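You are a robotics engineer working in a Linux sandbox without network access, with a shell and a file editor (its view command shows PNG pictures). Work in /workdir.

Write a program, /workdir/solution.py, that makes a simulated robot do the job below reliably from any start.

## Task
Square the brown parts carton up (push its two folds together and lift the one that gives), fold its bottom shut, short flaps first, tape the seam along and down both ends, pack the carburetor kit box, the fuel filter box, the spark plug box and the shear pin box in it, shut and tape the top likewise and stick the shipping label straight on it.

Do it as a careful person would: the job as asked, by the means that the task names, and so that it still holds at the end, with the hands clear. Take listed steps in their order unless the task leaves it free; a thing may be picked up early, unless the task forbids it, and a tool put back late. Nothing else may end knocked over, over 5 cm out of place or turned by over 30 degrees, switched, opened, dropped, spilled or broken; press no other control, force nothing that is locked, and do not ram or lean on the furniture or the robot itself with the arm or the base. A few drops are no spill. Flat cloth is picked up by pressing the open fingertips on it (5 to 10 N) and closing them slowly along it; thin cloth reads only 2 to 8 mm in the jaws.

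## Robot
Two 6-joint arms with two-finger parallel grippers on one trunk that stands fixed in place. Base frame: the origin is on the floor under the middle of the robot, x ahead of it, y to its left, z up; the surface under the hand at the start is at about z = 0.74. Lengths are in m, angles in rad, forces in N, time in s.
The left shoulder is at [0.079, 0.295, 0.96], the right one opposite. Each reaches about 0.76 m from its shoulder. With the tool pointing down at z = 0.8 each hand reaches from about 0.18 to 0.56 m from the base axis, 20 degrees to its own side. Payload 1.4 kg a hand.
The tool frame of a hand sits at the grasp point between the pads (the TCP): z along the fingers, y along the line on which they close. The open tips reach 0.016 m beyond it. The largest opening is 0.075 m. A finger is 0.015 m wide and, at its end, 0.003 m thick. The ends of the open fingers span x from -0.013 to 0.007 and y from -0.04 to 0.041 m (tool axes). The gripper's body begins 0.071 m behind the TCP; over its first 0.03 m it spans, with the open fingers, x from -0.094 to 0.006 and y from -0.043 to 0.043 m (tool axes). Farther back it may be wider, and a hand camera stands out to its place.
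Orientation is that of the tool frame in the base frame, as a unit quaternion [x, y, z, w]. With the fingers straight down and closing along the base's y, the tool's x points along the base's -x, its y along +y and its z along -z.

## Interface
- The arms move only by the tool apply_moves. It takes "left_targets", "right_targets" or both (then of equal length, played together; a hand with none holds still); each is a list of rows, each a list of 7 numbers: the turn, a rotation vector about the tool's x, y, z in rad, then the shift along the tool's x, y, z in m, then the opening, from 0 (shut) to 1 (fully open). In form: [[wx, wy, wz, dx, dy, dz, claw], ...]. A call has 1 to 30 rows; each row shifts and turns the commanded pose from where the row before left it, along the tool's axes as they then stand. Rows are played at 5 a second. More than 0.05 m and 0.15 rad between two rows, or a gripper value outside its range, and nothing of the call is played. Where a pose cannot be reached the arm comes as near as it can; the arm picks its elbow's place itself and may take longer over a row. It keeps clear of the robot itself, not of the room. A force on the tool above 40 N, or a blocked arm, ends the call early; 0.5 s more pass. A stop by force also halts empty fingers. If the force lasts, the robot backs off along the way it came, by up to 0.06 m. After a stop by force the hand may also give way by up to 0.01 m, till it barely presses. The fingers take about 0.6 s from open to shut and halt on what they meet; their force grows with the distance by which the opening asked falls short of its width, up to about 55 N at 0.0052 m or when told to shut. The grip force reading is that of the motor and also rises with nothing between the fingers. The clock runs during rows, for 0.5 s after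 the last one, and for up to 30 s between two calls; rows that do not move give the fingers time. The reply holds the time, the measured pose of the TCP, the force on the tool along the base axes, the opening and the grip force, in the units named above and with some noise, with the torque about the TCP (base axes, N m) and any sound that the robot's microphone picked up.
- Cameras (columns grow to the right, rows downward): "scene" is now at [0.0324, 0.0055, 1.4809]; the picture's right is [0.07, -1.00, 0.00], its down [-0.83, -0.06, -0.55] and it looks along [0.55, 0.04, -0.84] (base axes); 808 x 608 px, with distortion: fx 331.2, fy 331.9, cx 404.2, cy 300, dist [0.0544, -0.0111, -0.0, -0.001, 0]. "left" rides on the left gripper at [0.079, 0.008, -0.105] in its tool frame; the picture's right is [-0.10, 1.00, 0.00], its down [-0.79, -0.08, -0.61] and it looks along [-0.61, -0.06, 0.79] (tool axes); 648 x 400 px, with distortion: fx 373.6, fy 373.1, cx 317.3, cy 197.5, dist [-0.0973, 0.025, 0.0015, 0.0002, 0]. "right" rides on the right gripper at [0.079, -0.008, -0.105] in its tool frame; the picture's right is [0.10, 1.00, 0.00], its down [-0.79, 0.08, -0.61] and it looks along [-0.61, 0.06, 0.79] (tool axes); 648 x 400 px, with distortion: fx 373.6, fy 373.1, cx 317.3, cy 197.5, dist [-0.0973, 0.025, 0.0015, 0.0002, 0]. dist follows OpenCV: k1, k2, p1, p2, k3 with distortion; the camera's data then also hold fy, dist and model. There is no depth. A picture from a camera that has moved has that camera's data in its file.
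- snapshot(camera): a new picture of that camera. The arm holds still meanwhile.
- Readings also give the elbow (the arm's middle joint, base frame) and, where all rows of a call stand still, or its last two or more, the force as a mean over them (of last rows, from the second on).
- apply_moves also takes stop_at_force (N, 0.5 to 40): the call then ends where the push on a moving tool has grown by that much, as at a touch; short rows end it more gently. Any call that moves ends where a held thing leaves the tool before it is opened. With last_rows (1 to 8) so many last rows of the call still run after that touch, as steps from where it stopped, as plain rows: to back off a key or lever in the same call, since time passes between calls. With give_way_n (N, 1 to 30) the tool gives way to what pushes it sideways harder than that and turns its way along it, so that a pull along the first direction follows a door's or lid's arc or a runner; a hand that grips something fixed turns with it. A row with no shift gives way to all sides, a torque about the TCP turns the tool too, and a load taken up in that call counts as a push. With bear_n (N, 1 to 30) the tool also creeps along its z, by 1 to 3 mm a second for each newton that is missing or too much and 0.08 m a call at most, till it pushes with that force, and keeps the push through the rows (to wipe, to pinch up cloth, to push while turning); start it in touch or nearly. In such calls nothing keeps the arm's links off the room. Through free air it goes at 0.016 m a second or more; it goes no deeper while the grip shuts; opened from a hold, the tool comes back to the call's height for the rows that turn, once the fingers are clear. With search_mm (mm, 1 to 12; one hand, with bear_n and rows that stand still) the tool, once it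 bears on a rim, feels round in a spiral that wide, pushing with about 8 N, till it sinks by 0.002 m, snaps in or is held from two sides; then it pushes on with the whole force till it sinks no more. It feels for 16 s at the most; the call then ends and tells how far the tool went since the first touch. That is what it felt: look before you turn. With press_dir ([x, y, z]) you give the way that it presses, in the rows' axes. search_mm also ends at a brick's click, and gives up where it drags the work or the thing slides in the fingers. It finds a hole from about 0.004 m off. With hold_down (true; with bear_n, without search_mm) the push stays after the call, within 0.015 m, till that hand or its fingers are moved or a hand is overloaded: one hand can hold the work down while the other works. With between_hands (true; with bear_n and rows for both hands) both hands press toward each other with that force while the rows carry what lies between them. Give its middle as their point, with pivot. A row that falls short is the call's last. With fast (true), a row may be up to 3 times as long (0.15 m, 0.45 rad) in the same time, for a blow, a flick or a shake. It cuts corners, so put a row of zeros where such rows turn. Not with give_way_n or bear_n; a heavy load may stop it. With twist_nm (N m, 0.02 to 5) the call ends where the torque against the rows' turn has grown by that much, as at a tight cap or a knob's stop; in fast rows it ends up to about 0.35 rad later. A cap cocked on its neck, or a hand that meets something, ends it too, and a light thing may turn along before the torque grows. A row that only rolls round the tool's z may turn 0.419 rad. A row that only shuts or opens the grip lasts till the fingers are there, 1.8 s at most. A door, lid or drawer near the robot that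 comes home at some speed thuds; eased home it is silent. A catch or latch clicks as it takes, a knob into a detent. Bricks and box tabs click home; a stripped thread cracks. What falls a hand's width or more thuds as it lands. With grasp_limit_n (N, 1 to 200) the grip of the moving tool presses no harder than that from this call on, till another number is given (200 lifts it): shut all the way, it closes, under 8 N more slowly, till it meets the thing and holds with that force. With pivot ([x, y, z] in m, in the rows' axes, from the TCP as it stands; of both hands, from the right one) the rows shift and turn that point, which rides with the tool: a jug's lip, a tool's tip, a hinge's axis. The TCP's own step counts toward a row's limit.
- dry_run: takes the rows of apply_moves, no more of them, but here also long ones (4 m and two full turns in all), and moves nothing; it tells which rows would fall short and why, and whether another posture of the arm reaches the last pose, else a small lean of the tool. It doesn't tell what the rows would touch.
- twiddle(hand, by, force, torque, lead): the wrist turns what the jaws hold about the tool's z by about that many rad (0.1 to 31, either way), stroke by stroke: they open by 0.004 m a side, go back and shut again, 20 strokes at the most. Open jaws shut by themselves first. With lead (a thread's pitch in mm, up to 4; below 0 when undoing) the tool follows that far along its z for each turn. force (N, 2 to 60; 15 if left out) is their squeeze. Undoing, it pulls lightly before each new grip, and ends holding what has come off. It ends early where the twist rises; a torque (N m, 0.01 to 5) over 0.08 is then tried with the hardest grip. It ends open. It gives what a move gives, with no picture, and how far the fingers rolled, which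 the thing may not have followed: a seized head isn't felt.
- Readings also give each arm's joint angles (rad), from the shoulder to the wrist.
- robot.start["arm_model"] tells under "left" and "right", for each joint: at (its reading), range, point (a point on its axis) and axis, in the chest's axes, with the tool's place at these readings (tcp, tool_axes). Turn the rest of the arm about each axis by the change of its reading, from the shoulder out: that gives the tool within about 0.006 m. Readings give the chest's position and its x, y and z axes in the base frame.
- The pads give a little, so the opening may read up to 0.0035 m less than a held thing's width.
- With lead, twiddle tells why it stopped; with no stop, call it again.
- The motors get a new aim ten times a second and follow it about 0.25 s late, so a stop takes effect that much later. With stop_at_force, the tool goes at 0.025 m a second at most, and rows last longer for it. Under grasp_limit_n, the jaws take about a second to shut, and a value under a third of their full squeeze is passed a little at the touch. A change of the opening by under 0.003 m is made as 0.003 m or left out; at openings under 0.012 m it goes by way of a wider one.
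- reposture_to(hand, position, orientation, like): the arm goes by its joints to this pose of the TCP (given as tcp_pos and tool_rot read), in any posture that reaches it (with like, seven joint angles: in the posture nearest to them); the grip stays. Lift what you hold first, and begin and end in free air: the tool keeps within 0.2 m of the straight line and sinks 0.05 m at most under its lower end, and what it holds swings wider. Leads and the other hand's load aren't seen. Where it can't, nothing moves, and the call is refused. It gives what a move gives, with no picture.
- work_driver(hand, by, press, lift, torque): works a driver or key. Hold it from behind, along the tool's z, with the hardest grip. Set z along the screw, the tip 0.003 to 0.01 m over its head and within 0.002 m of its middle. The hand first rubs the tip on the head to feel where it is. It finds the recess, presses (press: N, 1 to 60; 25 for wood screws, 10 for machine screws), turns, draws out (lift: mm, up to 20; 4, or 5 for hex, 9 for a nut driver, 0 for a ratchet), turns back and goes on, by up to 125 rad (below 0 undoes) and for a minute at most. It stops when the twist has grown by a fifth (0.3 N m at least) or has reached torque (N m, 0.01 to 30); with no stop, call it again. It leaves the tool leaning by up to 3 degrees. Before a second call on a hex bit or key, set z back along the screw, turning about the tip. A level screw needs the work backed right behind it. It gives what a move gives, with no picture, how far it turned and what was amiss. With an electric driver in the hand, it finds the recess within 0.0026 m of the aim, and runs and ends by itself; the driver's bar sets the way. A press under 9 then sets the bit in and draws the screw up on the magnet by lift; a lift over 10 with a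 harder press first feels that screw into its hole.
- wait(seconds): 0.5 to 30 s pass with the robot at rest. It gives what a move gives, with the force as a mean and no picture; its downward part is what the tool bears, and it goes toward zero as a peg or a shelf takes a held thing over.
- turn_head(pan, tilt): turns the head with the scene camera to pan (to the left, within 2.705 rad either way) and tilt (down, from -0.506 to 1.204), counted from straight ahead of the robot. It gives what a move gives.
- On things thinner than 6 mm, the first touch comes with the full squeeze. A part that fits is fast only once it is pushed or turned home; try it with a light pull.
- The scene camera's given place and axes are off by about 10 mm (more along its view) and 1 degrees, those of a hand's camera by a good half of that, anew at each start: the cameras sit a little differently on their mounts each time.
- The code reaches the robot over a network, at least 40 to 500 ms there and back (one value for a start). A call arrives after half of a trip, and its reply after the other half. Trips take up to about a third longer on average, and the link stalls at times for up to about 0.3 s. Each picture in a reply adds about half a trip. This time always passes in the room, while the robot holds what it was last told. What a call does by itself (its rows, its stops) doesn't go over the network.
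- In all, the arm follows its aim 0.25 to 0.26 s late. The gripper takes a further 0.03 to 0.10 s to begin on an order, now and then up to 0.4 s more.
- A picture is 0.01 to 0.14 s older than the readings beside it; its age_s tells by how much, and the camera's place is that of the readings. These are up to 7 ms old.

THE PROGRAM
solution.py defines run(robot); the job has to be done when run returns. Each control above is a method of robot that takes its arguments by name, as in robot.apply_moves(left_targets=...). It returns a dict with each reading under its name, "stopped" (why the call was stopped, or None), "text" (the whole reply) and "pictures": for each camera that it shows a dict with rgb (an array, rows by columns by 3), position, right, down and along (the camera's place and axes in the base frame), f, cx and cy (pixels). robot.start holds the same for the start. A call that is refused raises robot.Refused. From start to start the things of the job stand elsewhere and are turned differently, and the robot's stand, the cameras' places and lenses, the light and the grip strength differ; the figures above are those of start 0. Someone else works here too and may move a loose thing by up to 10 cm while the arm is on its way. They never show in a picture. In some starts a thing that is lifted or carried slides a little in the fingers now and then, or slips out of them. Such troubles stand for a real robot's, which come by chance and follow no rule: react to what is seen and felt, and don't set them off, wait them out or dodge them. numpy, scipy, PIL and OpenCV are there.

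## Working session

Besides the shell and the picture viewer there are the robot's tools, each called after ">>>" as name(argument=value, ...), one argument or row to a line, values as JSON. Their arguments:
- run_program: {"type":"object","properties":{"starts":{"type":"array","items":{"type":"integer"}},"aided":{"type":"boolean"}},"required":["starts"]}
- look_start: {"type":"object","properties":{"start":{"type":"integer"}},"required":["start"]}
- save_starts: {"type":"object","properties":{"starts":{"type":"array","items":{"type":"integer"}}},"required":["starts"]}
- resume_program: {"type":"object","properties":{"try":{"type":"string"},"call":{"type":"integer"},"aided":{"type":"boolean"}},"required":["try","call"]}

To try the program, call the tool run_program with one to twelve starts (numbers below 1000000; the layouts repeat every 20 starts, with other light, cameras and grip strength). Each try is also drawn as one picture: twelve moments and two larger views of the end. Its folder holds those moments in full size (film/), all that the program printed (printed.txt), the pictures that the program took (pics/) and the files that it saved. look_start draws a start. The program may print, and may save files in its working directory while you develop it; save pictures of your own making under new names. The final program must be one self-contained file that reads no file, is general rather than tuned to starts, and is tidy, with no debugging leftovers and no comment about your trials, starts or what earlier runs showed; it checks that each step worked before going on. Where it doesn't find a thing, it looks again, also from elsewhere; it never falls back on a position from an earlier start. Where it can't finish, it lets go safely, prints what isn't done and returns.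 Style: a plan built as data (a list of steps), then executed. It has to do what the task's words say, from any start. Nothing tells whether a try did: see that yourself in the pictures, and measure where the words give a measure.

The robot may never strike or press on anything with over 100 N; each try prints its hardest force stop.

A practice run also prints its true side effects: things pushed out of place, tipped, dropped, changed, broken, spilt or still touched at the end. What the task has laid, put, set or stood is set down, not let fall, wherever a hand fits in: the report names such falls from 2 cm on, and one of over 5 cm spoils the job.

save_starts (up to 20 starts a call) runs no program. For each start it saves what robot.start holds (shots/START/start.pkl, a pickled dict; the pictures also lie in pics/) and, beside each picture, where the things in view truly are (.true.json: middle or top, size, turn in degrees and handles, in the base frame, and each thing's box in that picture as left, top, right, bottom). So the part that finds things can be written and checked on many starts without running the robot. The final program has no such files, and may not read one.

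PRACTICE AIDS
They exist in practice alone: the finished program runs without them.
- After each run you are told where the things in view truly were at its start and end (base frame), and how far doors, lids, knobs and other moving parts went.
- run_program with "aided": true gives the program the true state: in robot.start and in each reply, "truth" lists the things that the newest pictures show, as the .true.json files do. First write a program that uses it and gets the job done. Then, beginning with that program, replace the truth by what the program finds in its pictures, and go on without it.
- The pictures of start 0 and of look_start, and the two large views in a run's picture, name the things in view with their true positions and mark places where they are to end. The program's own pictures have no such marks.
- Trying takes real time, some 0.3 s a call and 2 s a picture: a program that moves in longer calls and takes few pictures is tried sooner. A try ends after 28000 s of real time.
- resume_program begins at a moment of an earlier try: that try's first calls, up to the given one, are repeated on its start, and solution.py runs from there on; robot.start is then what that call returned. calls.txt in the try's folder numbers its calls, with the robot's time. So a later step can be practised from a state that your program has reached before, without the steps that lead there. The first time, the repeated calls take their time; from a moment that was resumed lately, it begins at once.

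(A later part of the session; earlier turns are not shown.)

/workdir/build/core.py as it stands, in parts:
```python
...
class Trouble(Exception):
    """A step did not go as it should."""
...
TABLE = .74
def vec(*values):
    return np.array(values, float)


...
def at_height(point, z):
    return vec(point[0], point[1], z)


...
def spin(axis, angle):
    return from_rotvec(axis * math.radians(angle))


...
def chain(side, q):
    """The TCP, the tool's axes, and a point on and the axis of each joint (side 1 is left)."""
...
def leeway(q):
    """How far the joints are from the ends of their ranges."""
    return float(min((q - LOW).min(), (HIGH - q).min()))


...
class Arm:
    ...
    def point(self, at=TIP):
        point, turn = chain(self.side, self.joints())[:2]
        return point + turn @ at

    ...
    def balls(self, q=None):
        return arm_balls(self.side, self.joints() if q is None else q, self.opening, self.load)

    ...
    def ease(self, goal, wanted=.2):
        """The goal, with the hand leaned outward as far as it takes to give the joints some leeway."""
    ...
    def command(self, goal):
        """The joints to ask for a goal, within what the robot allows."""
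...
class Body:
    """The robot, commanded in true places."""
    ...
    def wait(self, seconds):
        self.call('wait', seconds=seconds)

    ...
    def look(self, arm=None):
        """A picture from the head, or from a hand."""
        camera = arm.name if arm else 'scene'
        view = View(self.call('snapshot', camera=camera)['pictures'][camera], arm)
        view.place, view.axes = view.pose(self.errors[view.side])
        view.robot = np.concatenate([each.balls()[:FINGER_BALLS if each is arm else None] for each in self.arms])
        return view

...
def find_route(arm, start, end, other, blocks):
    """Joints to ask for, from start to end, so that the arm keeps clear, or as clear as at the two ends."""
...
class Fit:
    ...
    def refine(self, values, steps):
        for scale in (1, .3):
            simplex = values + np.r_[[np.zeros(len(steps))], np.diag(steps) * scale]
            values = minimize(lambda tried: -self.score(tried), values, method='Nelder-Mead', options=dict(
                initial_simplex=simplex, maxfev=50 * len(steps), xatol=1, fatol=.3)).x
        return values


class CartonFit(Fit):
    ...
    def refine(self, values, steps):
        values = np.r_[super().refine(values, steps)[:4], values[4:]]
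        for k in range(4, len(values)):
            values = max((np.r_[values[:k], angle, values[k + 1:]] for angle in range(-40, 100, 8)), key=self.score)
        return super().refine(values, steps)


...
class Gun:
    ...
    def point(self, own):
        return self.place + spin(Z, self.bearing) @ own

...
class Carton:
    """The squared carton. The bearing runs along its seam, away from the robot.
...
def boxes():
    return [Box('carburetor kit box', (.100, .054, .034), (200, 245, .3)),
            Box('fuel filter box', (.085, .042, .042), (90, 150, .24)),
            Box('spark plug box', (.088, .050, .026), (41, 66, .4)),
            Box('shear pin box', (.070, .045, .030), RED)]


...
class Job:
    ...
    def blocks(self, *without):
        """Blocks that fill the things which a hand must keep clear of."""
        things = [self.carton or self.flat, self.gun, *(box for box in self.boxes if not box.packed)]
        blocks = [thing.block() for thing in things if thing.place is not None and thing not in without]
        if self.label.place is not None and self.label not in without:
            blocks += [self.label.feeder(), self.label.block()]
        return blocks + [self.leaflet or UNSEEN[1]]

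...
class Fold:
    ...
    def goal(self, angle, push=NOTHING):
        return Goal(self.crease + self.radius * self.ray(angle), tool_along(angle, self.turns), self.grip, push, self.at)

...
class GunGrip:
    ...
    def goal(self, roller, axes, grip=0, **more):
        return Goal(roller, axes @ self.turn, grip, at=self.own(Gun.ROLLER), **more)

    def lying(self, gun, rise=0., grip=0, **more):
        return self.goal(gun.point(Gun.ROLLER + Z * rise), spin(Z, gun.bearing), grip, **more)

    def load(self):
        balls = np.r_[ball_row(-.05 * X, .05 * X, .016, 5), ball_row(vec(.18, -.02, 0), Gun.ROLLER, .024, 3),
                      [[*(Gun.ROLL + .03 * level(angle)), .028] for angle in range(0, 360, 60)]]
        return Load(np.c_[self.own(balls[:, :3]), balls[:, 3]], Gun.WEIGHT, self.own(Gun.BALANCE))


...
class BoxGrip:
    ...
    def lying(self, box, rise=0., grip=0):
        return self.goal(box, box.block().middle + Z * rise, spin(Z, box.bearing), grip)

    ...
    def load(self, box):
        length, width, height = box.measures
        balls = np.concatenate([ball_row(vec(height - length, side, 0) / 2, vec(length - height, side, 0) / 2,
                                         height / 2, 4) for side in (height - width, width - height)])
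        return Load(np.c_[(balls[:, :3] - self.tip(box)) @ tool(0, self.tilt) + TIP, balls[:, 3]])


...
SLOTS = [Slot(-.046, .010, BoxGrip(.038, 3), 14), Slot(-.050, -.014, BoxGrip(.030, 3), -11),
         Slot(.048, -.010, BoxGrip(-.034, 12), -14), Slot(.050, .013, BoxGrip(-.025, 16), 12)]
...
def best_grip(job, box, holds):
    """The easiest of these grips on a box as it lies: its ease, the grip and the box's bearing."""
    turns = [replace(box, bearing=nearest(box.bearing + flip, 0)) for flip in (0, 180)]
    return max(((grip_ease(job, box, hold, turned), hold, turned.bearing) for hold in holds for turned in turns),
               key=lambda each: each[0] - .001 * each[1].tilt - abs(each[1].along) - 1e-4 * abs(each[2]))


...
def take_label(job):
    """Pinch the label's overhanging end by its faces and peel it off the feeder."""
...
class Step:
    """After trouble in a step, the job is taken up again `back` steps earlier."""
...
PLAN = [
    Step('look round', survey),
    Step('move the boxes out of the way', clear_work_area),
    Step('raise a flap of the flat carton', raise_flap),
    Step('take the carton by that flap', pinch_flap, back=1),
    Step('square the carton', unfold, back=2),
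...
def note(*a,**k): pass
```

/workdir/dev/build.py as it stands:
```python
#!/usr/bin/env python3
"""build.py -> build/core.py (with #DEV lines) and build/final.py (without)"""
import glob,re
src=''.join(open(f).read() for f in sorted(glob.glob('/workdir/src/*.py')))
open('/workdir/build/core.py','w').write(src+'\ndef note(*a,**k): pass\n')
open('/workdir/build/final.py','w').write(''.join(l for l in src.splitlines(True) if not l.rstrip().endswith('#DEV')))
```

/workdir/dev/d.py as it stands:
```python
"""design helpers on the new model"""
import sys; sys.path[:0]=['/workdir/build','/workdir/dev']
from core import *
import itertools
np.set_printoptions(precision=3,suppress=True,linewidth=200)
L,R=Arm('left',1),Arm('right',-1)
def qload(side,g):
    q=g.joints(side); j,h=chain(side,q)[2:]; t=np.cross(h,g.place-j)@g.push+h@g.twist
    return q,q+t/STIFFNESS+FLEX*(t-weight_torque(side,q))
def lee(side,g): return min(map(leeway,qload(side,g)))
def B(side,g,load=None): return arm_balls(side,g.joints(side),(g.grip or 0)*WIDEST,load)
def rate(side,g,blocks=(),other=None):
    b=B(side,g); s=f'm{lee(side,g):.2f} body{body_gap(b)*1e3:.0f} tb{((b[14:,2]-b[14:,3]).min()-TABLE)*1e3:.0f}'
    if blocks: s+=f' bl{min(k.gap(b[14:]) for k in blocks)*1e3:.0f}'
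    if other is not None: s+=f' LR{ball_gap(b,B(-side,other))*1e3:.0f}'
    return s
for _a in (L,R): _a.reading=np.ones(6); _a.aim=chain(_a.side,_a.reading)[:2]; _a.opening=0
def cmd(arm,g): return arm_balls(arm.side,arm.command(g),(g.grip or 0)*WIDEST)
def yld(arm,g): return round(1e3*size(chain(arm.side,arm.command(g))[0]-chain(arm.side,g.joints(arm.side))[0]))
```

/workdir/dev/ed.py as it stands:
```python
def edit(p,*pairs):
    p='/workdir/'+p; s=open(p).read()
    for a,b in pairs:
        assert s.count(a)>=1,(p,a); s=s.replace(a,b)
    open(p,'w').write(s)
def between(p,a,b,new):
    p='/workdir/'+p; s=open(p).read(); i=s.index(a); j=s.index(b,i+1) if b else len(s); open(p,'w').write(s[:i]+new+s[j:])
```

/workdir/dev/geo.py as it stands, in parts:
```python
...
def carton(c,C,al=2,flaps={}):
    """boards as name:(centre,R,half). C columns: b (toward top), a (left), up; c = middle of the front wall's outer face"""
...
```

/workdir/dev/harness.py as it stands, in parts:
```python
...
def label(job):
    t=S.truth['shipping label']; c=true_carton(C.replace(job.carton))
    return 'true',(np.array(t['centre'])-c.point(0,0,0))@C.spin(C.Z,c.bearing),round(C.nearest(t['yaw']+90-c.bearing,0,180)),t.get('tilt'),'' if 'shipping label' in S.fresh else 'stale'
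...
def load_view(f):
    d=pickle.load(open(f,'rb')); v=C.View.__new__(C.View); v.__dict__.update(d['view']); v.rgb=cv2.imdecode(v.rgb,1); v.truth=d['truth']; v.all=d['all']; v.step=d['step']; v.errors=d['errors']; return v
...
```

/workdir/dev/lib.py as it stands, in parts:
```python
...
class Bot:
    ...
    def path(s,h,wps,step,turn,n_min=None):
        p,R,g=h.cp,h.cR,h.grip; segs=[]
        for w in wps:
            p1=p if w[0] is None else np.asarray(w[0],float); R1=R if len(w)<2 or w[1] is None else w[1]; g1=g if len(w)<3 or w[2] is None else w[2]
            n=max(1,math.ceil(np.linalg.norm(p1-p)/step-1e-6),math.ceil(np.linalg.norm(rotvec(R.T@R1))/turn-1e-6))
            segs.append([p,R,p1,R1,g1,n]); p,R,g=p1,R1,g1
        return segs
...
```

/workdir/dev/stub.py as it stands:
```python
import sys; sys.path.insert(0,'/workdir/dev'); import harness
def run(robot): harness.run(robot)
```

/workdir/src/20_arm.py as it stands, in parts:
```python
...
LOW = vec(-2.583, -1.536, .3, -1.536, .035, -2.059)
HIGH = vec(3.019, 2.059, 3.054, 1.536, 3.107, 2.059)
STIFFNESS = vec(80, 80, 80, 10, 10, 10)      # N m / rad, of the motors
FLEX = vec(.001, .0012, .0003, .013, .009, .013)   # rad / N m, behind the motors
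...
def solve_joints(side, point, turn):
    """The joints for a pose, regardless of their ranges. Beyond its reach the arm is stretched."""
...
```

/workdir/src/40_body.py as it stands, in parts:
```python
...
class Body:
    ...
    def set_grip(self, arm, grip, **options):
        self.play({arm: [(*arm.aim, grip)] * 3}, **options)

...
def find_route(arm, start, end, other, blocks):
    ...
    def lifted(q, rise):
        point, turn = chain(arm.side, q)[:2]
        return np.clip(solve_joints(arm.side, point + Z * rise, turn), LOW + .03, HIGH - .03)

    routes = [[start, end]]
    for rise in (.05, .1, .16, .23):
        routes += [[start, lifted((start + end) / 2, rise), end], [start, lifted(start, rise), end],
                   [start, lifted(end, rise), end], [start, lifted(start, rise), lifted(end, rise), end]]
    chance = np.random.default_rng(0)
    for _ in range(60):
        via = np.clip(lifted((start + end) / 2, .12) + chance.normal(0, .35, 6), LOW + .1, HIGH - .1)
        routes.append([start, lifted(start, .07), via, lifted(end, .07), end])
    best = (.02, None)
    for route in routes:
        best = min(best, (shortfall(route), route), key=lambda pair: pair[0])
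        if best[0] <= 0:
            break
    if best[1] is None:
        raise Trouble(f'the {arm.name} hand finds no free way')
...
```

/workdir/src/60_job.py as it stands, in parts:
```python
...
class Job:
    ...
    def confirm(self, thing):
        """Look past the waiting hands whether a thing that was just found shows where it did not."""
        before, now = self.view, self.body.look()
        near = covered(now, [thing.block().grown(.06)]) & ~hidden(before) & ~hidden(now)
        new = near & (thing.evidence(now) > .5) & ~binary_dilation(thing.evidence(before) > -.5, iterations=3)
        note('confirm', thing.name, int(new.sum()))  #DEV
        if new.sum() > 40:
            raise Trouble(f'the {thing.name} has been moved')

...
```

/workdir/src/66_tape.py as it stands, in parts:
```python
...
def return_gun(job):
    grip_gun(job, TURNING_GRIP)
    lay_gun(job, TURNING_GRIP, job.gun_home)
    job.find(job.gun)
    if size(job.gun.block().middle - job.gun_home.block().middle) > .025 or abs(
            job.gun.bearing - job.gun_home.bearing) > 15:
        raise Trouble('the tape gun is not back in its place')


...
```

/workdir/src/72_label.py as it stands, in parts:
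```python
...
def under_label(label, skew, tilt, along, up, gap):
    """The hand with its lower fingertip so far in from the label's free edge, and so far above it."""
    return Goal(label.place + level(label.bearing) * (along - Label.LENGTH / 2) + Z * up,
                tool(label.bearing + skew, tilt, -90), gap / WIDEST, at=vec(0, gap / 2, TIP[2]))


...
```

```bash
cd /workdir; cat src/72_label.py; sed -n '/^== 26/,$p' runs/091_start12/log.txt | sed 's/|.*//' | cut -c1-150 | awk '/^== 27/{s=1} /^== 28/{s=0} !s' | head -95
```

```text
# ---------------------------------------------------------------------------------------------
# The label
# ---------------------------------------------------------------------------------------------

LABEL_ASIDE = .031      # the label goes on the left half of the top, as the leaflet shows


@dataclass
class LabelGrip:
    """A pinch on the label's end: the hand's bearing against the label, and the fingertips' place."""
    skew: float
    depth: float = .016
    aside: float = 0.
    droop: float = 14.

    def goal(self, place, bearing, pitch, gap=0.):
        """The label's pinched end, pitched down, has its centre line at this place."""
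        axes = spin(Z, bearing) @ spin(Y, pitch)
        return Goal(place + axes[:, 1] * self.aside, axes @ tool(self.skew, 90, -90), gap / WIDEST)

    def shape(self, tip, turn):
        """The strips of the label, as it hangs from the fingers."""
        axes = turn @ tool(self.skew, 90, -90).T
        free, side = Label.LENGTH - self.depth, axes[:, 1] * Label.WIDTH / 2
        steps = [-self.depth * X, *(spin(Y, share * self.droop) @ X * free / 3 for share in (.6, 1, 1.15))]
        line = tip - axes[:, 1] * self.aside + np.r_[[steps[0], NOTHING], np.cumsum(steps[1:], 0)] @ axes.T
        return [np.array([a - side, a + side, b + side, b - side]) for a, b in zip(line, line[1:])]


def under_label(label, skew, tilt, along, up, gap):
    """The hand with its lower fingertip so far in from the label's free edge, and so far above it."""
    return Goal(label.place + level(label.bearing) * (along - Label.LENGTH / 2) + Z * up,
                tool(label.bearing + skew, tilt, -90), gap / WIDEST, at=vec(0, gap / 2, TIP[2]))


def take_label(job):
    """Pinch the label's overhanging end by its faces and peel it off the feeder."""
    body, label, right = job.body, job.label, job.body.right
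    job.find(label)
    blocks = [block.grown(-.008) for block in job.blocks(label)[:-1]]

    def merit(grip):
        ease = min(right.comfort(under_label(label, *grip, along, up, .034), blocks)
                   for along, up in ((.016, -.013), (-.02, -.013), (-.02, .06)))
        return min(ease, .2) - .003 * abs(grip[0]) - .002 * abs(grip[1] - 50)

    skew, tilt = max(((skew, tilt) for skew in (0, -10, -20, 10, 20) for tilt in (32, 40, 50, 60, 70)), key=merit)
    job.travel(right, under_label(label, skew, tilt, -.04, .03, .034).shifted(level(label.bearing - 90) * .02))
    body.wait(.5)
    seen = replace(label)
    fit = seen.refine(body.look(right))
    note('label', skew, tilt, seen.place - label.place, seen.bearing - label.bearing, round(fit.quality * 100))  #DEV
    if fit.quality < .5 or size(seen.place - label.place) > .02:
        raise Trouble('the label is not where it was')
    label.place = seen.place
    below = .004 + .011 * cos(tilt) / sin(tilt)
    trim = body.creep(right, *[under_label(label, skew, tilt, along, up, .034) for along, up in (
        (-.025, -.005), (-.012, -below), (0, -below), (.008, -below), (.016, -below))])
    body.look(right)  #DEV
    body.go(right, *[under_label(label, skew, tilt, .018, up, gap).shifted(trim) for up, gap in (
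        (-.6 * below, .026), (-.003, .018), (0, .01), (.002, 0), (.002, 0), (.002, 0))], grasp_limit_n=200)
    body.look(right)  #DEV
    body.go(right, *[under_label(label, skew, tilt, along, up, 0) for along, up in (
        (.012, .018), (0, .035), (-.02, .06), (-.03, .1))], step=.008)
    body.go(right, right.ease(under_label(label, skew, 65, -.02, .15, 0)))
    job.label_grip, right.put_back = LabelGrip(skew), partial(return_label, job, skew, tilt)


def return_label(job, skew, tilt):
    body, right = job.body, job.body.right
    over, down, away = (under_label(job.label, skew, tilt, *spot) for spot in ((0, .1, 0), (.016, .003, 0), (-.04, 0, .02)))
    job.travel(right, over)
    body.go(right, down, step=.008)
    body.release(right, away.grip)
    body.go(right, away, step=.008)


def see_label_grip(job):
    """How the label truly sits in the fingers."""
    right, view = job.body.right, job.body.look()
    fit = Fit(view, Label.evidence(view), lambda values: LabelGrip(*values).shape(right.point(), right.turn()),
              [np.add(astuple(job.label_grip), (turn, 0, 0, 0)) for turn in (-12, 0, 12)],
              (4, .004, .004, 4), hidden(view))
    note('held', fit.values[[0, 3]], fit.values[1:3], round(fit.quality * 100), round(fit.seen * 100), DEV.label(job))  #DEV
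    if fit.quality < .6:
        raise Trouble('the label is not in the fingers')
    job.label_grip = LabelGrip(*fit.values)


def lay_label(job):
    """Lay the label's free end on the carton, pin it there, and draw the fingers from the other end."""
    body, carton = job.body, job.carton
    left, right = body.arms

    def held(up, pitch, gap=0., back=0.):
        free = Label.LENGTH - job.label_grip.depth
        along = Label.LENGTH / 2 - math.sqrt(free ** 2 - min(up, .045) ** 2) - back
        return job.label_grip.goal(carton.point(along, LABEL_ASIDE, up - .003), carton.bearing, pitch, gap)

    job.travel(right, held(.12, 15))
    for _ in range(2):
        body.go(right, held(.065, 8))
        body.wait(.5)
        see_label_grip(job)
    trim = body.creep(right, *[held(up, pitch) for up, pitch in ((.058, 12), (.05, 18), (.035, 24))])
    right.put_back = None
    body.go(right, *[held(up, 24).shifted(at_height(trim, 0)) for up in (.025, .015, .007)], step=.006)
    body.look()  #DEV
    pin = Goal(carton.point(.035, LABEL_ASIDE, -.003), tool(carton.bearing - 80, 38), .35)
    job.travel(left, pin.shifted(Z * .05))
    body.go(left, pin.shifted(Z * .01), replace(pin, push=-6 * Z), step=.01)
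    body.go(right, *[held(up, 24, .01, back) for up, back in (
        (.011, 0), (.011, 0), (.011, 0), (.012, .01), (.015, .025), (.02, .04))], step=.006)
    body.look(right)  #DEV
    body.go(right, held(.06, 30, .01, .04).shifted(-carton.across * .06))
    body.go(left, pin, pin.shifted(Z * .04))
    job.park(right)
    note('laid', DEV.label(job))  #DEV


def press_label(job):
    """Press the label on, strip by strip, and check that it lies straight on the top."""
    body, carton, left = job.body, job.carton, job.body.left
    spots = [Goal(carton.point(along, LABEL_ASIDE, -.003), tool(carton.bearing - 10, 30), grip)
             for grip, way in ((.75, 1), (.25, -1)) for along in np.linspace(.046, -.046, 6) * way]
    job.travel(left, spots[0].shifted(Z * .04))
    for spot in spots:
        body.go(left, spot.shifted(Z * .012), spot, *[replace(spot, push=-7 * Z)] * 3, spot, spot.shifted(Z * .015),
                step=.015)
    body.go(left, spots[-1].shifted(Z * .05))
    job.park()
    job.see_carton()
    stuck = Label(carton.point(0, LABEL_ASIDE, 0), carton.bearing, carton.point(0, 0, -.003)[2])
    fit = stuck.refine(job.view)
    along, across, _ = np.abs((stuck.place - carton.place) @ spin(Z, carton.bearing))
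    note('stuck', float(along), float(across), float(stuck.bearing - carton.bearing), round(fit.quality * 100), DEV.label(job))  #DEV
    if fit.quality < .7 or along > .045 or across > .043 or abs(stuck.bearing - carton.bearing) > 8:
        raise Trouble('the label does not lie straight on the top')


== 26 put the tape gun back (call 924, t 1626)
#925 look scene 
    find tape gun ([423,-502,769] -132.3 82 100)
#926 R 418,-508,816 e-5,-5,-1 o60   
#927 look scene 
    confirm tape gun [0,0,0]
#928 R 421,-510,778 e-1,-8,1 o60   
#929 R 421,-510,749 e-2,-7,2 o60   
#930 R 424,-513,747 e1,-10,1 o22   
#931 R 414,-506,782 e-11,5,-20 o22   
    gun [-7,3,3]
#932 R 252,-538,793 e-14,1,-11 o22   
#933 R 245,-536,749 e-8,-3,4 o22   
#934 R 244,-536,750 e-10,-3,5 o60   
#935 R 238,-537,832 e-6,0,-7 o60   
#936 R 255,-507,1020 e-4,-6,-9 o75   
#937 look scene 
    find tape gun ([230,-523,769] 7.0 86 97)
  print: Trying to put the tape gun back: the tape gun is not back in its place.
TROUBLE 26 Trouble('the tape gun is not back in its place')
  @ return_gun:1820 < carry_out:2523
#938 look scene 
#939 L 265,499,1110 e2,0,1 o75   
#940 R 253,-514,1098 e-2,-6,-3 o75   
#941 L 260,499,1033 e1,-1,3 o75   
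#942 R 255,-509,1027 e-4,-8,-2 o75   
#943 wait   
== 26 put the tape gun back (call 943, t 1658)
#944 look scene 
    find tape gun ([230,-523,769] 5.8 85 97)
#945 R 231,-531,819 e0,-8,2 o60   
#946 look scene 
    confirm tape gun [-1,0,0]
#947 R 228,-530,778 e-2,-6,1 o60   
#948 R 228,-530,747 e-3,-6,0 o60   
#949 R 228,-532,746 e-2,-8,-1 o22   
#950 R 224,-526,784 e-16,3,-13 o22   
    gun [3,5,1]
#951 R 253,-541,798 e-14,-1,-7 o22   
#952 R 251,-542,747 e-3,-7,2 o22   
#953 R 251,-539,745 e-3,-6,0 o60   
#954 R 244,-542,829 e-7,0,-7 o60   
#955 R 256,-508,1023 e-4,-7,-6 o75   
#956 look scene 
    find tape gun ([253,-526,769] 6.5 86 100)
#957 wait   
== 28 take the label (call 974, t 1715)
#975 look scene 
    find shipping label ([384,-345,815] -1.0 93 100)
#976 R 298,-370,849 e-4,-4,-5 o35   
#977 wait   
#978 look right 
    label -10 32 [7,-9,0] -2m 93
#979 R 320,-360,819 e-3,-4,-1 o35   
    miss [3,4,0]
#980 R 328,-359,801 e-8,-5,-2 o35   
    miss [8,3,1]
#981 R 345,-359,801 e-8,-7,-2 o35   
    miss [3,4,1]
#982 R 356,-358,801 e-7,-7,-2 o35   
    miss [0,2,1]
#983 R 359,-359,801 e-12,-9,-3 o35   
    miss [6,3,1]
#984 look right 
#985 R 363,-353,818 e1,-7,-1 o1   
#986 look right 
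#987 R 300,-358,908 e-3,-5,-6 o1   
#988 R 310,-359,964 e-4,-6,-1 o1   
#989 wait   
== 29 lay the label on the carton (call 989, t 1736)
#990 R 403,57,972 e-2,-8,1 o1   
#991 R 407,60,919 e1,-5,4 o1   
#992 wait   
#993 look scene 
    held [-36.0,139.0] [45,-79] 0 0 (true [-209,-365,-113] -17 0 )
  print: Trying to lay the label on the carton: the label is not in the fingers.
TROUBLE 29 Trouble('the label is not in the fingers')
  @ see_label_grip:2382 < lay_label:2400 < carry_out:2523
#994 look scene 
#995 L 264,497,1110 e1,-2,0 o75   
#996 R 404,50,987 e-2,-8,-11 o1   
#997 L 260,499,1033 e0,-1,3 o75   
#998 R 333,-360,913 e-1,-7,-2 o1   
#999 R 346,-359,818 e-4,-6,0 o1   
#1000 R 345,-359,817 e-4,-6,-1 o20   
#1001 R 302,-360,821 e-1,-6,0 o20   
#1002 R 257,-507,1027 e-2,-6,-3 o75   
#1003 wait   
== 28 take the label (call 1003, t 1764)
#1004 look scene 
    find shipping label ([267,-315,815] -6.2 78 100)
#1005 R 194,-341,902 e16,-7,50 o34  right hand out of reach, approached as far as the arm can: row 10 (row 10: the arm would meet the robot's body; sh
    GAP r body-25
  print: Trying to take the label: the right hand falls short of its goal.
TROUBLE 28 Trouble('the right hand falls short of its goal')
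```

```bash
cd /workdir; sed -i 's/if new.sum() > 40:/if new.sum() > 50:/' src/60_job.py; sed -i 's/job.gun_home.block().middle) > .025/job.gun_home.block().middle) > .032/' src/66_tape.py; python3 dev/views.py 3 .8 - runs/091_start12/v978_right.pkl runs/091_start12/v984_right.pkl runs/091_start12/v986_right.pkl; grep -i "label" runs/091_start12/printed.txt | head; python3 - <<'EOF'
import sys; sys.path.insert(0,'/workdir/dev')
import harness as H
for f in ('975_scene','978_right','984_right','986_right','993_scene','994_scene','1004_scene'):
    v=H.load_view(f'/workdir/runs/091_start12/v{f}.pkl'); t=v.truth.get('shipping label'); print(f,t and {k:t[k] for k in t if k in('centre','yaw','tilt','size')})
EOF
grep -c "held \[" runs/*/log.txt | grep -v ":0" | tr '\n' ' '; grep -h "label is not in" runs/*/log.txt | grep -c TROUBLE
```

```text
975_scene {'centre': [0.392, -0.353, 0.815], 'size': [0.076, 0.114, 0.0], 'yaw': -91.0, 'tilt': 0}
978_right {'centre': [0.392, -0.353, 0.815], 'size': [0.076, 0.114, 0.0], 'yaw': -91.0, 'tilt': 0}
984_right {'centre': [0.392, -0.353, 0.815], 'size': [0.076, 0.114, 0.0], 'yaw': -91.0, 'tilt': 0}
986_right {'centre': [0.392, -0.354, 0.833], 'size': [0.076, 0.114, 0.0], 'yaw': -99.0, 'tilt': 7}
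993_scene {'centre': [0.304, -0.355, 0.74], 'size': [0.076, 0.114, 0.0], 'yaw': -97.0, 'tilt': 0}
994_scene {'centre': [0.304, -0.355, 0.74], 'size': [0.076, 0.114, 0.0], 'yaw': -97.0, 'tilt': 0}
1004_scene {'centre': [0.304, -0.355, 0.74], 'size': [0.076, 0.114, 0.0], 'yaw': -97.0, 'tilt': 0}
runs/069_start8/log.txt:5 runs/074_start8/log.txt:2 runs/075_start0/log.txt:3 runs/075_start10/log.txt:3 runs/075_start12/log.txt:2 runs/075_start14/log.txt:2 runs/075_start7/log.txt:2 runs/079_start0/log.txt:3 runs/079_start1/log.txt:1 runs/079_start10/log.txt:3 runs/079_start12/log.txt:4 runs/079_start14/log.txt:2 runs/079_start2/log.txt:9 runs/079_start3/log.txt:7 runs/079_start5/log.txt:10 runs/079_start7/log.txt:2 runs/081_start11/log.txt:2 runs/081_start13/log.txt:4 runs/081_start19/log.txt:2 runs/091_start12/log.txt:1 2
```

View /workdir/pics/a.png

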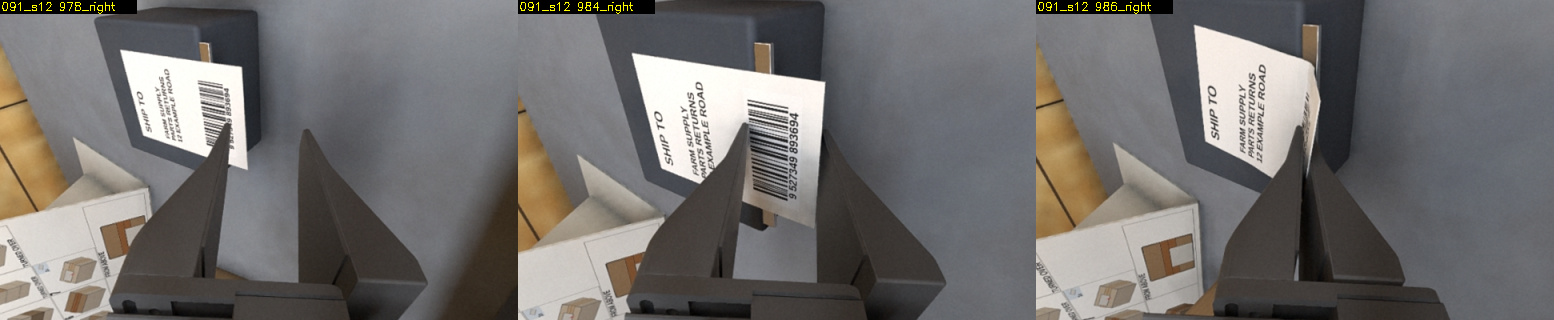

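```bash
cd /workdir; grep -l "label is not in" runs/*/log.txt; for f in $(grep -l "label is not in" runs/*/log.txt | head -1); do grep -B3 -A1 "print:.*label is not in" $f | cut -c1-140; done; grep -h "^    label " runs/07[59]*/log.txt runs/08*/log.txt | awk '{print $2,$3}' | sort | uniq -c | tr '\n' ';'; grep -H "^    label " runs/07[59]_start12/log.txt; ls runs/091_start12/ | grep -v pkl; tail -60 runs/091_start12/calls.txt | head -16 | cut -c1-200
```

```text
runs/081_start13/log.txt
runs/091_start12/log.txt
#688 wait   | C[447,45,795]y9t90 bbf90 btf90 fbf90 ftf90 ltf90 lw88 rbf90 rtf90
#689 look scene | C[447,45,795]y9t90 bbf90 btf90 fbf90 ftf90 ltf90 lw88 rbf90 rtf90
    held [23.9,-34.5] [-28,-16] 28 98 (true [5,37,36] 7 24 )
  print: Trying to lay the label on the carton: the label is not in the fingers.
TROUBLE 29 Trouble('the label is not in the fingers')
calls.txt
core_used.py
film
film.png
log.txt
marks.txt
pics
printed.txt
solution.py
981 1724.4 s apply_moves
982 1725.3 s apply_moves
983 1726.3 s apply_moves
984 1726.5 s snapshot
985 1728.6 s apply_moves
986 1728.8 s snapshot
987 1733.0 s apply_moves
988 1734.9 s apply_moves
989 1736.2 s wait
990 1740.1 s apply_moves
991 1741.2 s apply_moves
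992 1742.5 s wait
993 1742.7 s snapshot
994 1743.1 s snapshot
995 1745.2 s apply_moves
996 1747.1 s apply_moves
```

```bash
cd /workdir; for f in runs/0[5-9]*/log.txt; do awk -v f=$f '/^==/{s=$0} /TROUBLE.*(ended early|not between)/{print f, substr(s,1,40), substr($0,20,110)}' $f; done | sed 's/runs.//; s/.log.txt//' | grep -v "blocked\|force" | tail -40; grep -h "^#" runs/0[789]*/log.txt | grep -o "heard[^|]*" | sed 's/[0-9.]\+//g' | cut -c1-50 | sort | uniq -c | sort -rn | head -12; grep -n "heard" runs/091_start12/log.txt | tail -3 | cut -c1-140
```

```text
075_start0 == 1 move the boxes out of the way (call a move ended early (stopped in row 6 (left hand): the held thing left the tool; the commanded pose is now the 
075_start0 == 3 take the carton by that flap (call  the flap is not between the fingers')
075_start0 == 3 take the carton by that flap (call  the flap is not between the fingers')
075_start0 == 3 take the carton by that flap (call  the flap is not between the fingers')
075_start10 == 1 move the boxes out of the way (call a move ended early (stopped in row 6 (left hand): the held thing left the tool; the commanded pose is now the 
075_start10 == 3 take the carton by that flap (call  the flap is not between the fingers')
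075_start10 == 3 take the carton by that flap (call  the flap is not between the fingers')
075_start10 == 3 take the carton by that flap (call  the flap is not between the fingers')
075_start12 == 3 take the carton by that flap (call  the flap is not between the fingers')
075_start12 == 3 take the carton by that flap (call  the flap is not between the fingers')
075_start12 == 3 take the carton by that flap (call  the flap is not between the fingers')
075_start14 == 10 tape the bottom (call 297, t 598) 'a move ended early (right hand out of reach, approached as far as the arm can)')
075_start3 == 1 move the boxes out of the way (call a move ended early (left hand out of reach, approached as far as the arm can)')
075_start3 == 1 move the boxes out of the way (call a move ended early (left hand out of reach, approached as far as the arm can)')
075_start3 == 1 move the boxes out of the way (call a move ended early (left hand out of reach, approached as far as the arm can)')
079_start12 == 17 pack the carburetor kit box (call  'the carburetor kit box is not between the fingers')
079_start5 == 20 pack the shear pin box (call 488,  'the shear pin box is not between the fingers')
081_start17 == 1 move the boxes out of the way (call a move ended early (stopped in row 6 (left hand): the held thing left the tool; the commanded pose is now the 
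082_start16 == 10 tape the bottom (call 497, t 910) 'a move ended early (stopped in row 5 (right hand): the held thing left the tool; the commanded pose is now th
082_start16 == 10 tape the bottom (call 518, t 954) 'a move ended early (stopped in row 1 (left hand): the held thing left the tool; the commanded pose is now the
085_start16 == 8 turn the tape gun round (call 242,  a move ended early (stopped in row 15 (right hand): the held thing left the tool; the commanded pose is now th
086_start16 == 1 move the boxes out of the way (call a move ended early (stopped in row 6 (left hand): the held thing left the tool; the commanded pose is now the 
090_start7 == 1 move the boxes out of the way (call the fuel filter box is not between the fingers')
    642 heard: rip 
     57 heard: snap 
     30 heard: rip, rip 
      6 heard: snap, rip 
      5 heard: thud 
      2 heard: snap, rip, snap 
      1 heard: snap, rip, snap, rip, snap 
1411:#907 L 461,-34,845 e46,-34,41 o0 R 221,93,958 e-29,22,-12 o22  heard: rip | C[421,-37,795]y-29t90 btf90 fbf90 ftf90 ltf90 rbf90 rtf91
1415:#909 L 461,-34,845 e46,-34,41 o0 R 219,94,931 e-29,23,-9 o22  heard: rip | C[421,-37,795]y-29t90 btf90 fbf90 ftf90 ltf90 rbf90 rtf91
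1419:#911 L 460,-33,844 e37,-29,40 o0 R 254,73,954 e-29,14,-28 o22  heard: snap | C[421,-37,795]y-29t90 btf90 fbf90 ftf90 ltf90 rbf90 rtf91
```

```bash
cd /workdir; python3 dev/build.py; cat > solution.py <<'EOF'
import sys; sys.path.insert(0,'/workdir/dev'); import harness as H
C=H.C
def after(job):
    for _ in range(2):
        job.body.wait(1); job.body.look(job.body.right); t=H.S.truth['shipping label']; H.log('LAB',t['centre'],t['yaw'],t['tilt'])
def take(job):
    go=C.Body.go
    def split(s,arm,*goals,**o):
        if o.get('step')==.008:
            for g in goals:
                go(s,arm,g,**o); s.look(arm); t=H.S.truth['shipping label']; H.log('LAB',t['centre'],t['yaw'],t['tilt'])
        else: go(s,arm,*goals,**o)
    C.Body.go=split
    C.take_label(job)
def run(robot): H.run(robot,plan=[C.PLAN[0],C.Step('take the label',take)],after=after,strict=True)
EOF
```

```text
(no output)
```

>>> run_program(
  starts=[12],
  aided=true,
)

```text
start 12: the program ran to its end; ended at 145 s after 91 calls; force stops 0; side effects: parcel label is still touched; picture: runs/092_start12/film.png
truly, at the start (base frame, m): brown parts carton middle [0.422, 0.019, 0.742], turned -82.0 degrees; carburetor kit box middle [0.422, 0.247, 0.757], turned -101.0 degrees; brown parts carton inside top [0.375, 0.012, 0.818], turned -82.0 degrees; fuel filter box middle [0.404, 0.355, 0.761], turned 0.0 degrees; spark plug box middle [0.221, 0.347, 0.753], turned -162.0 degrees; shear pin box middle [0.278, 0.185, 0.755], turned 44.0 degrees; shipping label middle [0.392, -0.353, 0.815], turned -91.0 degrees; brown parts carton back bottom flap middle [0.352, -0.142, 0.751], turned to 0.0 degrees (shut 90.0, open 0.0); brown parts carton front bottom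 flap middle [0.331, 0.006, 0.742], turned to 0.0 degrees (shut 90.0, open 0.0); brown parts carton back wall middle [0.443, -0.13, 0.751], turned to 178.0 degrees (shut 90.0, open 0.0); brown parts carton left bottom flap middle [0.331, 0.036, 0.748], turned to 0.0 degrees (shut 90.0, open 0.0); brown parts carton left wall middle [0.418, 0.049, 0.748], turned to 2.0 degrees (shut 90.0, open 0.0); brown parts carton back top flap middle [0.533, -0.117, 0.751], turned to 0.0 degrees (shut 90.0, open 0.0); brown parts carton front top flap middle [0.512, 0.031, 0.742], turned to 0.0 degrees (shut 90.0, open 0.0); brown parts carton left top flap middle [0.504, 0.061, 0.748], turned to 0.0 degrees (shut 90.0, open 0.0); label feeder middle [0.418, -0.353, 0.777], turned -91.0 degrees
truly, at the end (base frame, m): shipping label middle [0.333, -0.352, 0.95], turned -97.0 degrees; label feeder middle [0.418, -0.353, 0.777], turned -91.0 degrees; brown parts carton right bottom flap middle [0.36, -0.172, 0.744], turned to -0.0 degrees (shut 90.0, open 0.0); brown parts carton back bottom flap middle [0.352, -0.142, 0.751], turned to 0.0 degrees (shut 90.0, open 0.0); brown parts carton right wall middle [0.447, -0.16, 0.744], turned to 2.0 degrees (shut 90.0, open 0.0); brown parts carton back wall middle [0.443, -0.13, 0.751], turned to 178.0 degrees (shut 90.0, open 0.0); brown parts carton right top flap middle [0.533, -0.147, 0.744], turned to -0.0 degrees (shut 90.0, open 0.0); brown parts carton back top flap middle [0.533, -0.117, 0.751], turned to 0.0 degrees (shut 90.0, open 0.0); brown parts carton front bottom flap middle [0.331, 0.006, 0.742], turned to 0.0 degrees (shut 90.0, open 0.0)
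truly, parts that move: brown parts carton back bottom flap turns from 90 (shut) to 0 (open) degrees: 0 at the start, 0 to 0 on the way, 0 at the end; brown parts carton front bottom flap turns from 90 (shut) to 0 (open) degrees: 0 at the start, 0 to 0 on the way, 0 at the end; brown parts carton back wall turns from 90 (shut) to 0 (open) degrees: 178 at the start, 178 to 178 on the way, 178 at the end; brown parts carton left bottom flap turns from 90 (shut) to 0 (open) degrees: 0 at the start, 0 to 0 on the way, 0 at the end; brown parts carton left wall turns from 90 (shut) to 0 (open) degrees: 2 at the start, 2 to 2 on the way, 2 at the end; brown parts carton back top flap turns from 90 (shut) to 0 (open) degrees: 0 at the start, 0 to 0 on the way, 0 at the end; brown parts carton front top flap turns from 90 (shut) to 0 (open) degrees: 0 at the start, 0 to 0 on the way, 0 at the end; brown parts carton left top flap turns from 90 (shut) to 0 (open) degrees: 0 at the start, 0 to 0 on the way, 0 at the end
```

```bash
cd /workdir; sed -n '/^== 1/,$p' runs/092_start12/log.txt | sed 's/|.*//' | grep -v "miss\|look" | cut -c1-110; python3 dev/views.py 4 .6 - $(ls runs/092_start12/v*_right.pkl | tail -8)
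```

```text
== 1 take the label (call 63, t 113)
    find shipping label ([385,-345,815] -1.1 93 100)
#65 R 301,-366,853 e0,0,0 o34   
#66 wait   
    label -10 32 [6,-9,0] -61m 90
#68 R 324,-356,820 e1,-1,1 o34   
#69 R 332,-355,801 e-3,0,-1 o34   
#70 R 346,-357,801 e-4,-2,-1 o34   
#71 R 354,-356,802 e-4,-2,-1 o34   
#72 R 358,-357,802 e-9,-2,-2 o34   
#74 R 368,-353,823 e9,-2,4 o1   
#76 R 351,-355,835 e4,-2,1 o1   
LAB [0.382, -0.356, 0.839] -97.0 20
#78 R 336,-354,849 e2,-1,-1 o1   
LAB [0.366, -0.356, 0.846] -97.0 30
#80 R 312,-353,871 e-2,0,-4 o1   
LAB [0.336, -0.353, 0.857] -97.0 46
#82 R 304,-353,910 e0,0,-5 o1   
LAB [0.314, -0.35, 0.886] -97.0 64
#84 R 314,-352,964 e0,1,0 o1   
#85 wait   
#86 wait   
LAB [0.333, -0.352, 0.951] -97.0 38
#88 wait   
LAB [0.333, -0.352, 0.951] -97.0 38
#91 turn_head   
END done t 145 real 147
```

View /workdir/pics/a.png

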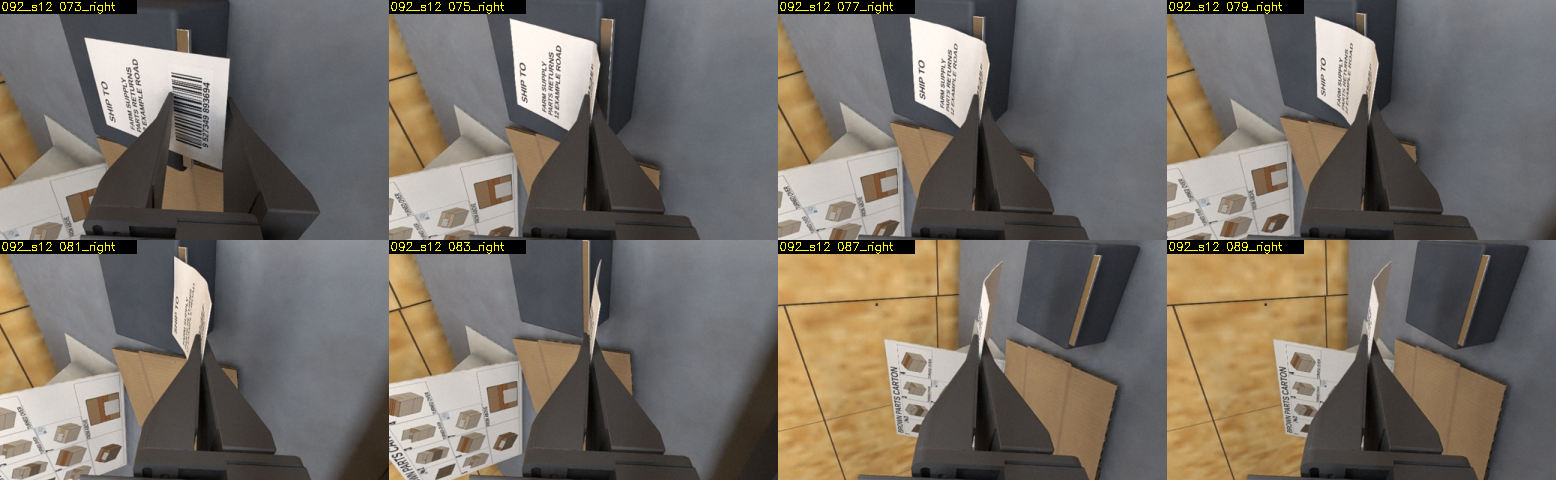

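```bash
cd /workdir; grep -B8 -A12 "TROUBLE 17" runs/091_start12/log.txt | sed 's/| C.*//' | cut -c1-230; grep -B5 "TROUBLE 1 " runs/091_start1[26]/log.txt | grep " box " | cut -c1-120; grep -h GAP runs/091*/log.txt | sort | uniq -c | sort -rn | head -12
```

```text
#452 L 459,481,766 e2,-2,5 o74   
    miss [0,0,1]
#453 L 457,479,759 e0,-2,4 o74   
    miss [2,2,2]
#454 L 458,481,758 e1,-1,2 o53   
#455 L 457,480,800 e-2,-1,-10 o53   
#456 L 434,-15,1000 e28,20,2 o53  left hand out of reach, approached as far as the arm can: row 18 (row 18: joint 4 at its end (1 is at the shoulder); short by 0.037 m and 0.035 rad) 
  print: Trying to pack the carburetor kit box: the left hand falls short of its goal.
TROUBLE 17 Trouble('the left hand falls short of its goal')
  @ play:604 < travel:656 < travel:1196 < pack:2280 < carry_out:2523
#457 look scene 
#458 R 269,-505,1109 e3,-2,-1 o75   
#459 L 433,-20,1082 e-3,1,-10 o53   
#460 reposture_to   
#461 R 263,-503,1030 e3,-3,1 o75   
#462 L 462,482,817 e3,1,6 o53   
#463 L 461,482,793 e2,1,6 o53   
    miss [-2,-1,-7]
#464 L 460,481,774 e2,1,5 o53   
    miss [-1,-1,-1]
#465 L 460,481,767 e2,1,6 o53   
runs/091_start12/log.txt-    box [101,112,0] -25.0 None ([140,52] -23)
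runs/091_start12/log.txt-  print: Trying to move the boxes out of the way: the shear pin box is not where it was.
runs/091_start12/log.txt:TROUBLE 1 Trouble('the shear pin box is not where it was')
runs/091_start16/log.txt-    box [98,-21,0] -7.2 (99 65) ([0,-18] -6)
runs/091_start16/log.txt-  print: Trying to move the boxes out of the way: the fuel filter box is not where it was.
runs/091_start16/log.txt:TROUBLE 1 Trouble('the fuel filter box is not where it was')
      2     GAP r body-28
      2     GAP l body6
      2     GAP l body5
      1     GAP r feeder1
      1     GAP r body-27
      1     GAP r body-25
```

```bash
cd /workdir; grep "^#456" runs/091_start12/log.txt | cut -c1-400; grep -A3 "^#48[0-9] L 4[0-9][0-9],-[0-9]*,\(9\|10\)" runs/091_start12/log.txt | head -5 | cut -c1-100; ls runs/091_start12/ck17*; cat > /tmp/r1.py <<'EOF'
from d import *
import pickle,glob,core
job=pickle.load(open(sorted(glob.glob('/workdir/runs/091_start12/ck17*'))[1],'rb'))[0]
left=job.body.left; box=job.boxes[0]; slot=SLOTS[0]; carton=job.carton
_,hold,bearing=best_grip(job,box,[slot.hold]); box.bearing=bearing; print(_,box.place,bearing)
left.load=hold.load(box); left.opening=.053
s=left.command(left.ease(hold.lying(box,.05)))
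_, width, height = box.measures; side=1; free=1; rise=.24
axes = spin(Z, carton.bearing); edge = carton.point(slot.along * .8, - side * width / 2, 0)
middle = at_height(edge, TABLE + 2 * Carton.BOARD + rise) + axes @ vec(0, side * width, height) / 2
g=left.ease(hold.goal(box, middle, axes, 0), .1); e=left.command(left.ease(g))
r=find_route(left,s,e,job.body.right.balls(),job.blocks(box))
for q in r: print(q,leeway(q),chain(1,q)[0])
EOF
dev/py /tmp/r1.py
```

```text
#456 L 434,-15,1000 e28,20,2 o53  left hand out of reach, approached as far as the arm can: row 18 (row 18: joint 4 at its end (1 is at the shoulder); short by 0.037 m and 0.035 rad) | C[412,-42,795]y-28t90 fbf90 ltf-37 lw88 rbf90
#486 L 408,-42,1001 e0,-1,-7 o53   | C[412,-42,795]y-28t90 bbf90 lbf90 ltf-37 lw88
#487 L 410,-43,872 e0,-1,3 o53   | C[412,-42,795]y-28t90 bbf90 fbf90 ltf-37 lw88
#488 L 414,-29,849 e2,0,3 o53   | C[412,-42,795]y-28t90 bbf90 fbf90 ltf-37 lw88
    miss [-2,-1,-3]
runs/091_start12/ck17_440.pkl
runs/091_start12/ck17_470.pkl
0.25 [0.421 0.481 0.74 ] 0.3897312873557439
[-0.38   0.848  1.185  1.032  1.574 -0.4  ] 0.5037116874055683 [0.464 0.48  0.837]
[-0.38   0.815  1.044  1.207  1.574 -0.4  ] 0.3292816235256919 [0.464 0.48  0.887]
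[0.767 0.832 0.33  1.506 1.596 0.258] 0.02999999999999997 [ 0.406 -0.044  1.057]
[0.767 0.65  0.765 1.259 1.596 0.258] 0.2772581386757682 [ 0.403 -0.04   1.033]
```

```bash
cd /workdir; dev/py <<'EOF'
from ed import *
edit('src/40_body.py',("solve_joints(arm.side, point + Z * rise, turn), LOW + .03, HIGH - .03)","solve_joints(arm.side, point + Z * rise, turn), LOW + SPARE, HIGH - SPARE)"),
("chance.normal(0, .35, 6), LOW + .1, HIGH - .1)","chance.normal(0, .35, 6), LOW + SPARE, HIGH - SPARE)"))
edit('src/20_arm.py',("STIFFNESS = vec(","SPARE = vec(.1, .1, .25, .1, .1, .1)    # of the joints' ranges, on the way through free air\nSTIFFNESS = vec("))
edit('src/72_label.py',("""        (.012, .018), (0, .035), (-.02, .06), (-.03, .1))], step=.008)
    body.go(right, right.ease(under_label(label, skew, 65, -.02, .15, 0)))
""","""        (.016, .018), (.02, .035), (.026, .06), (.026, .1))], step=.008)
    left_behind = replace(label).refine(body.look(right))
    note('left behind', round(left_behind.quality * 100), DEV.label(job) if job.carton else '')  #DEV
    if left_behind.quality > .5:
        body.set_grip(right, .5)
        raise Trouble('the label is still on its feeder')
    body.go(right, right.ease(under_label(label, skew, 65, .02, .15, 0)))
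"""),
("for along, up in ((.016, -.013), (-.02, -.013), (-.02, .06)))","for along, up in ((.016, -.013), (-.02, -.013), (.026, .1)))"))
EOF
python3 dev/build.py; cp dev/stub.py solution.py
```

```text
(no output)
```

>>> resume_program(
  try="091_start12",
  call=974,
  aided=true,
)

```text
start 12: the program ran to its end; ended at 1821 s after 55 calls; force stops 0; side effects: none; picture: runs/093_start12/film.png
truly, at the start (base frame, m): brown parts carton middle [0.422, 0.019, 0.742], turned -82.0 degrees; carburetor kit box middle [0.422, 0.247, 0.757], turned -101.0 degrees; brown parts carton inside top [0.375, 0.012, 0.818], turned -82.0 degrees; fuel filter box middle [0.404, 0.355, 0.761], turned 0.0 degrees; spark plug box middle [0.221, 0.347, 0.753], turned -162.0 degrees; shear pin box middle [0.278, 0.185, 0.755], turned 44.0 degrees; shipping label middle [0.392, -0.353, 0.815], turned -91.0 degrees; brown parts carton back bottom flap middle [0.352, -0.142, 0.751], turned to 0.0 degrees (shut 90.0, open 0.0); brown parts carton front bottom flap middle [0.331, 0.006, 0.742], turned to 0.0 degrees (shut 90.0, open 0.0); brown parts carton back wall middle [0.443, -0.13, 0.751], turned to 178.0 degrees (shut 90.0, open 0.0); brown parts carton left bottom flap middle [0.331, 0.036, 0.748], turned to 0.0 degrees (shut 90.0, open 0.0); brown parts carton left wall middle [0.418, 0.049, 0.748], turned to 2.0 degrees (shut 90.0, open 0.0); brown parts carton back top flap middle [0.533, -0.117, 0.751], turned to 0.0 degrees (shut 90.0, open 0.0); brown parts carton front top flap middle [0.512, 0.031, 0.742], turned to 0.0 degrees (shut 90.0, open 0.0); brown parts carton left top flap middle [0.504, 0.061, 0.748], turned to 0.0 degrees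 (shut 90.0, open 0.0); label feeder middle [0.418, -0.353, 0.777], turned -91.0 degrees
truly, at the end (base frame, m): brown parts carton middle [0.431, 0.116, 0.795], turned 10.0 degrees; carburetor kit box middle [0.396, 0.07, 0.764], turned -174.0 degrees; brown parts carton inside top [0.445, 0.041, 0.748], turned 10.0 degrees; fuel filter box middle [0.397, 0.002, 0.768], turned 5.0 degrees; shear pin box middle [0.493, 0.086, 0.762], turned 10.0 degrees; red tape gun middle [0.344, -0.513, 0.769], turned 7.0 degrees; label feeder middle [0.418, -0.353, 0.777], turned -91.0 degrees
truly, parts that move: brown parts carton back bottom flap turns from 90 (shut) to 0 (open) degrees: 0 at the start, -68.6 to 90.3 on the way, 90 at the end; brown parts carton front bottom flap turns from 90 (shut) to 0 (open) degrees: 0 at the start, -5.5 to 90.4 on the way, 90 at the end; brown parts carton back wall turns from 90 (shut) to 0 (open) degrees: 178 at the start, 45 to 178 on the way, 90 at the end; brown parts carton left bottom flap turns from 90 (shut) to 0 (open) degrees: 0 at the start, 0 to 153.1 on the way, 89.7 at the end; brown parts carton left wall turns from 90 (shut) to 0 (open) degrees: 2 at the start, 2 to 135 on the way, 90 at the end; brown parts carton back top flap turns from 90 (shut) to 0 (open) degrees: 0 at the start, -1.9 to 90.3 on the way, 90.2 at the end; brown parts carton front top flap turns from 90 (shut) to 0 (open) degrees: 0 at the start, -0.7 to 90.3 on the way, 90.2 at the end; brown parts carton left top flap turns from 90 (shut) to 0 (open) degrees: 0 at the start, -66.1 to 135.4 on the way, 89.9 at the end
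```

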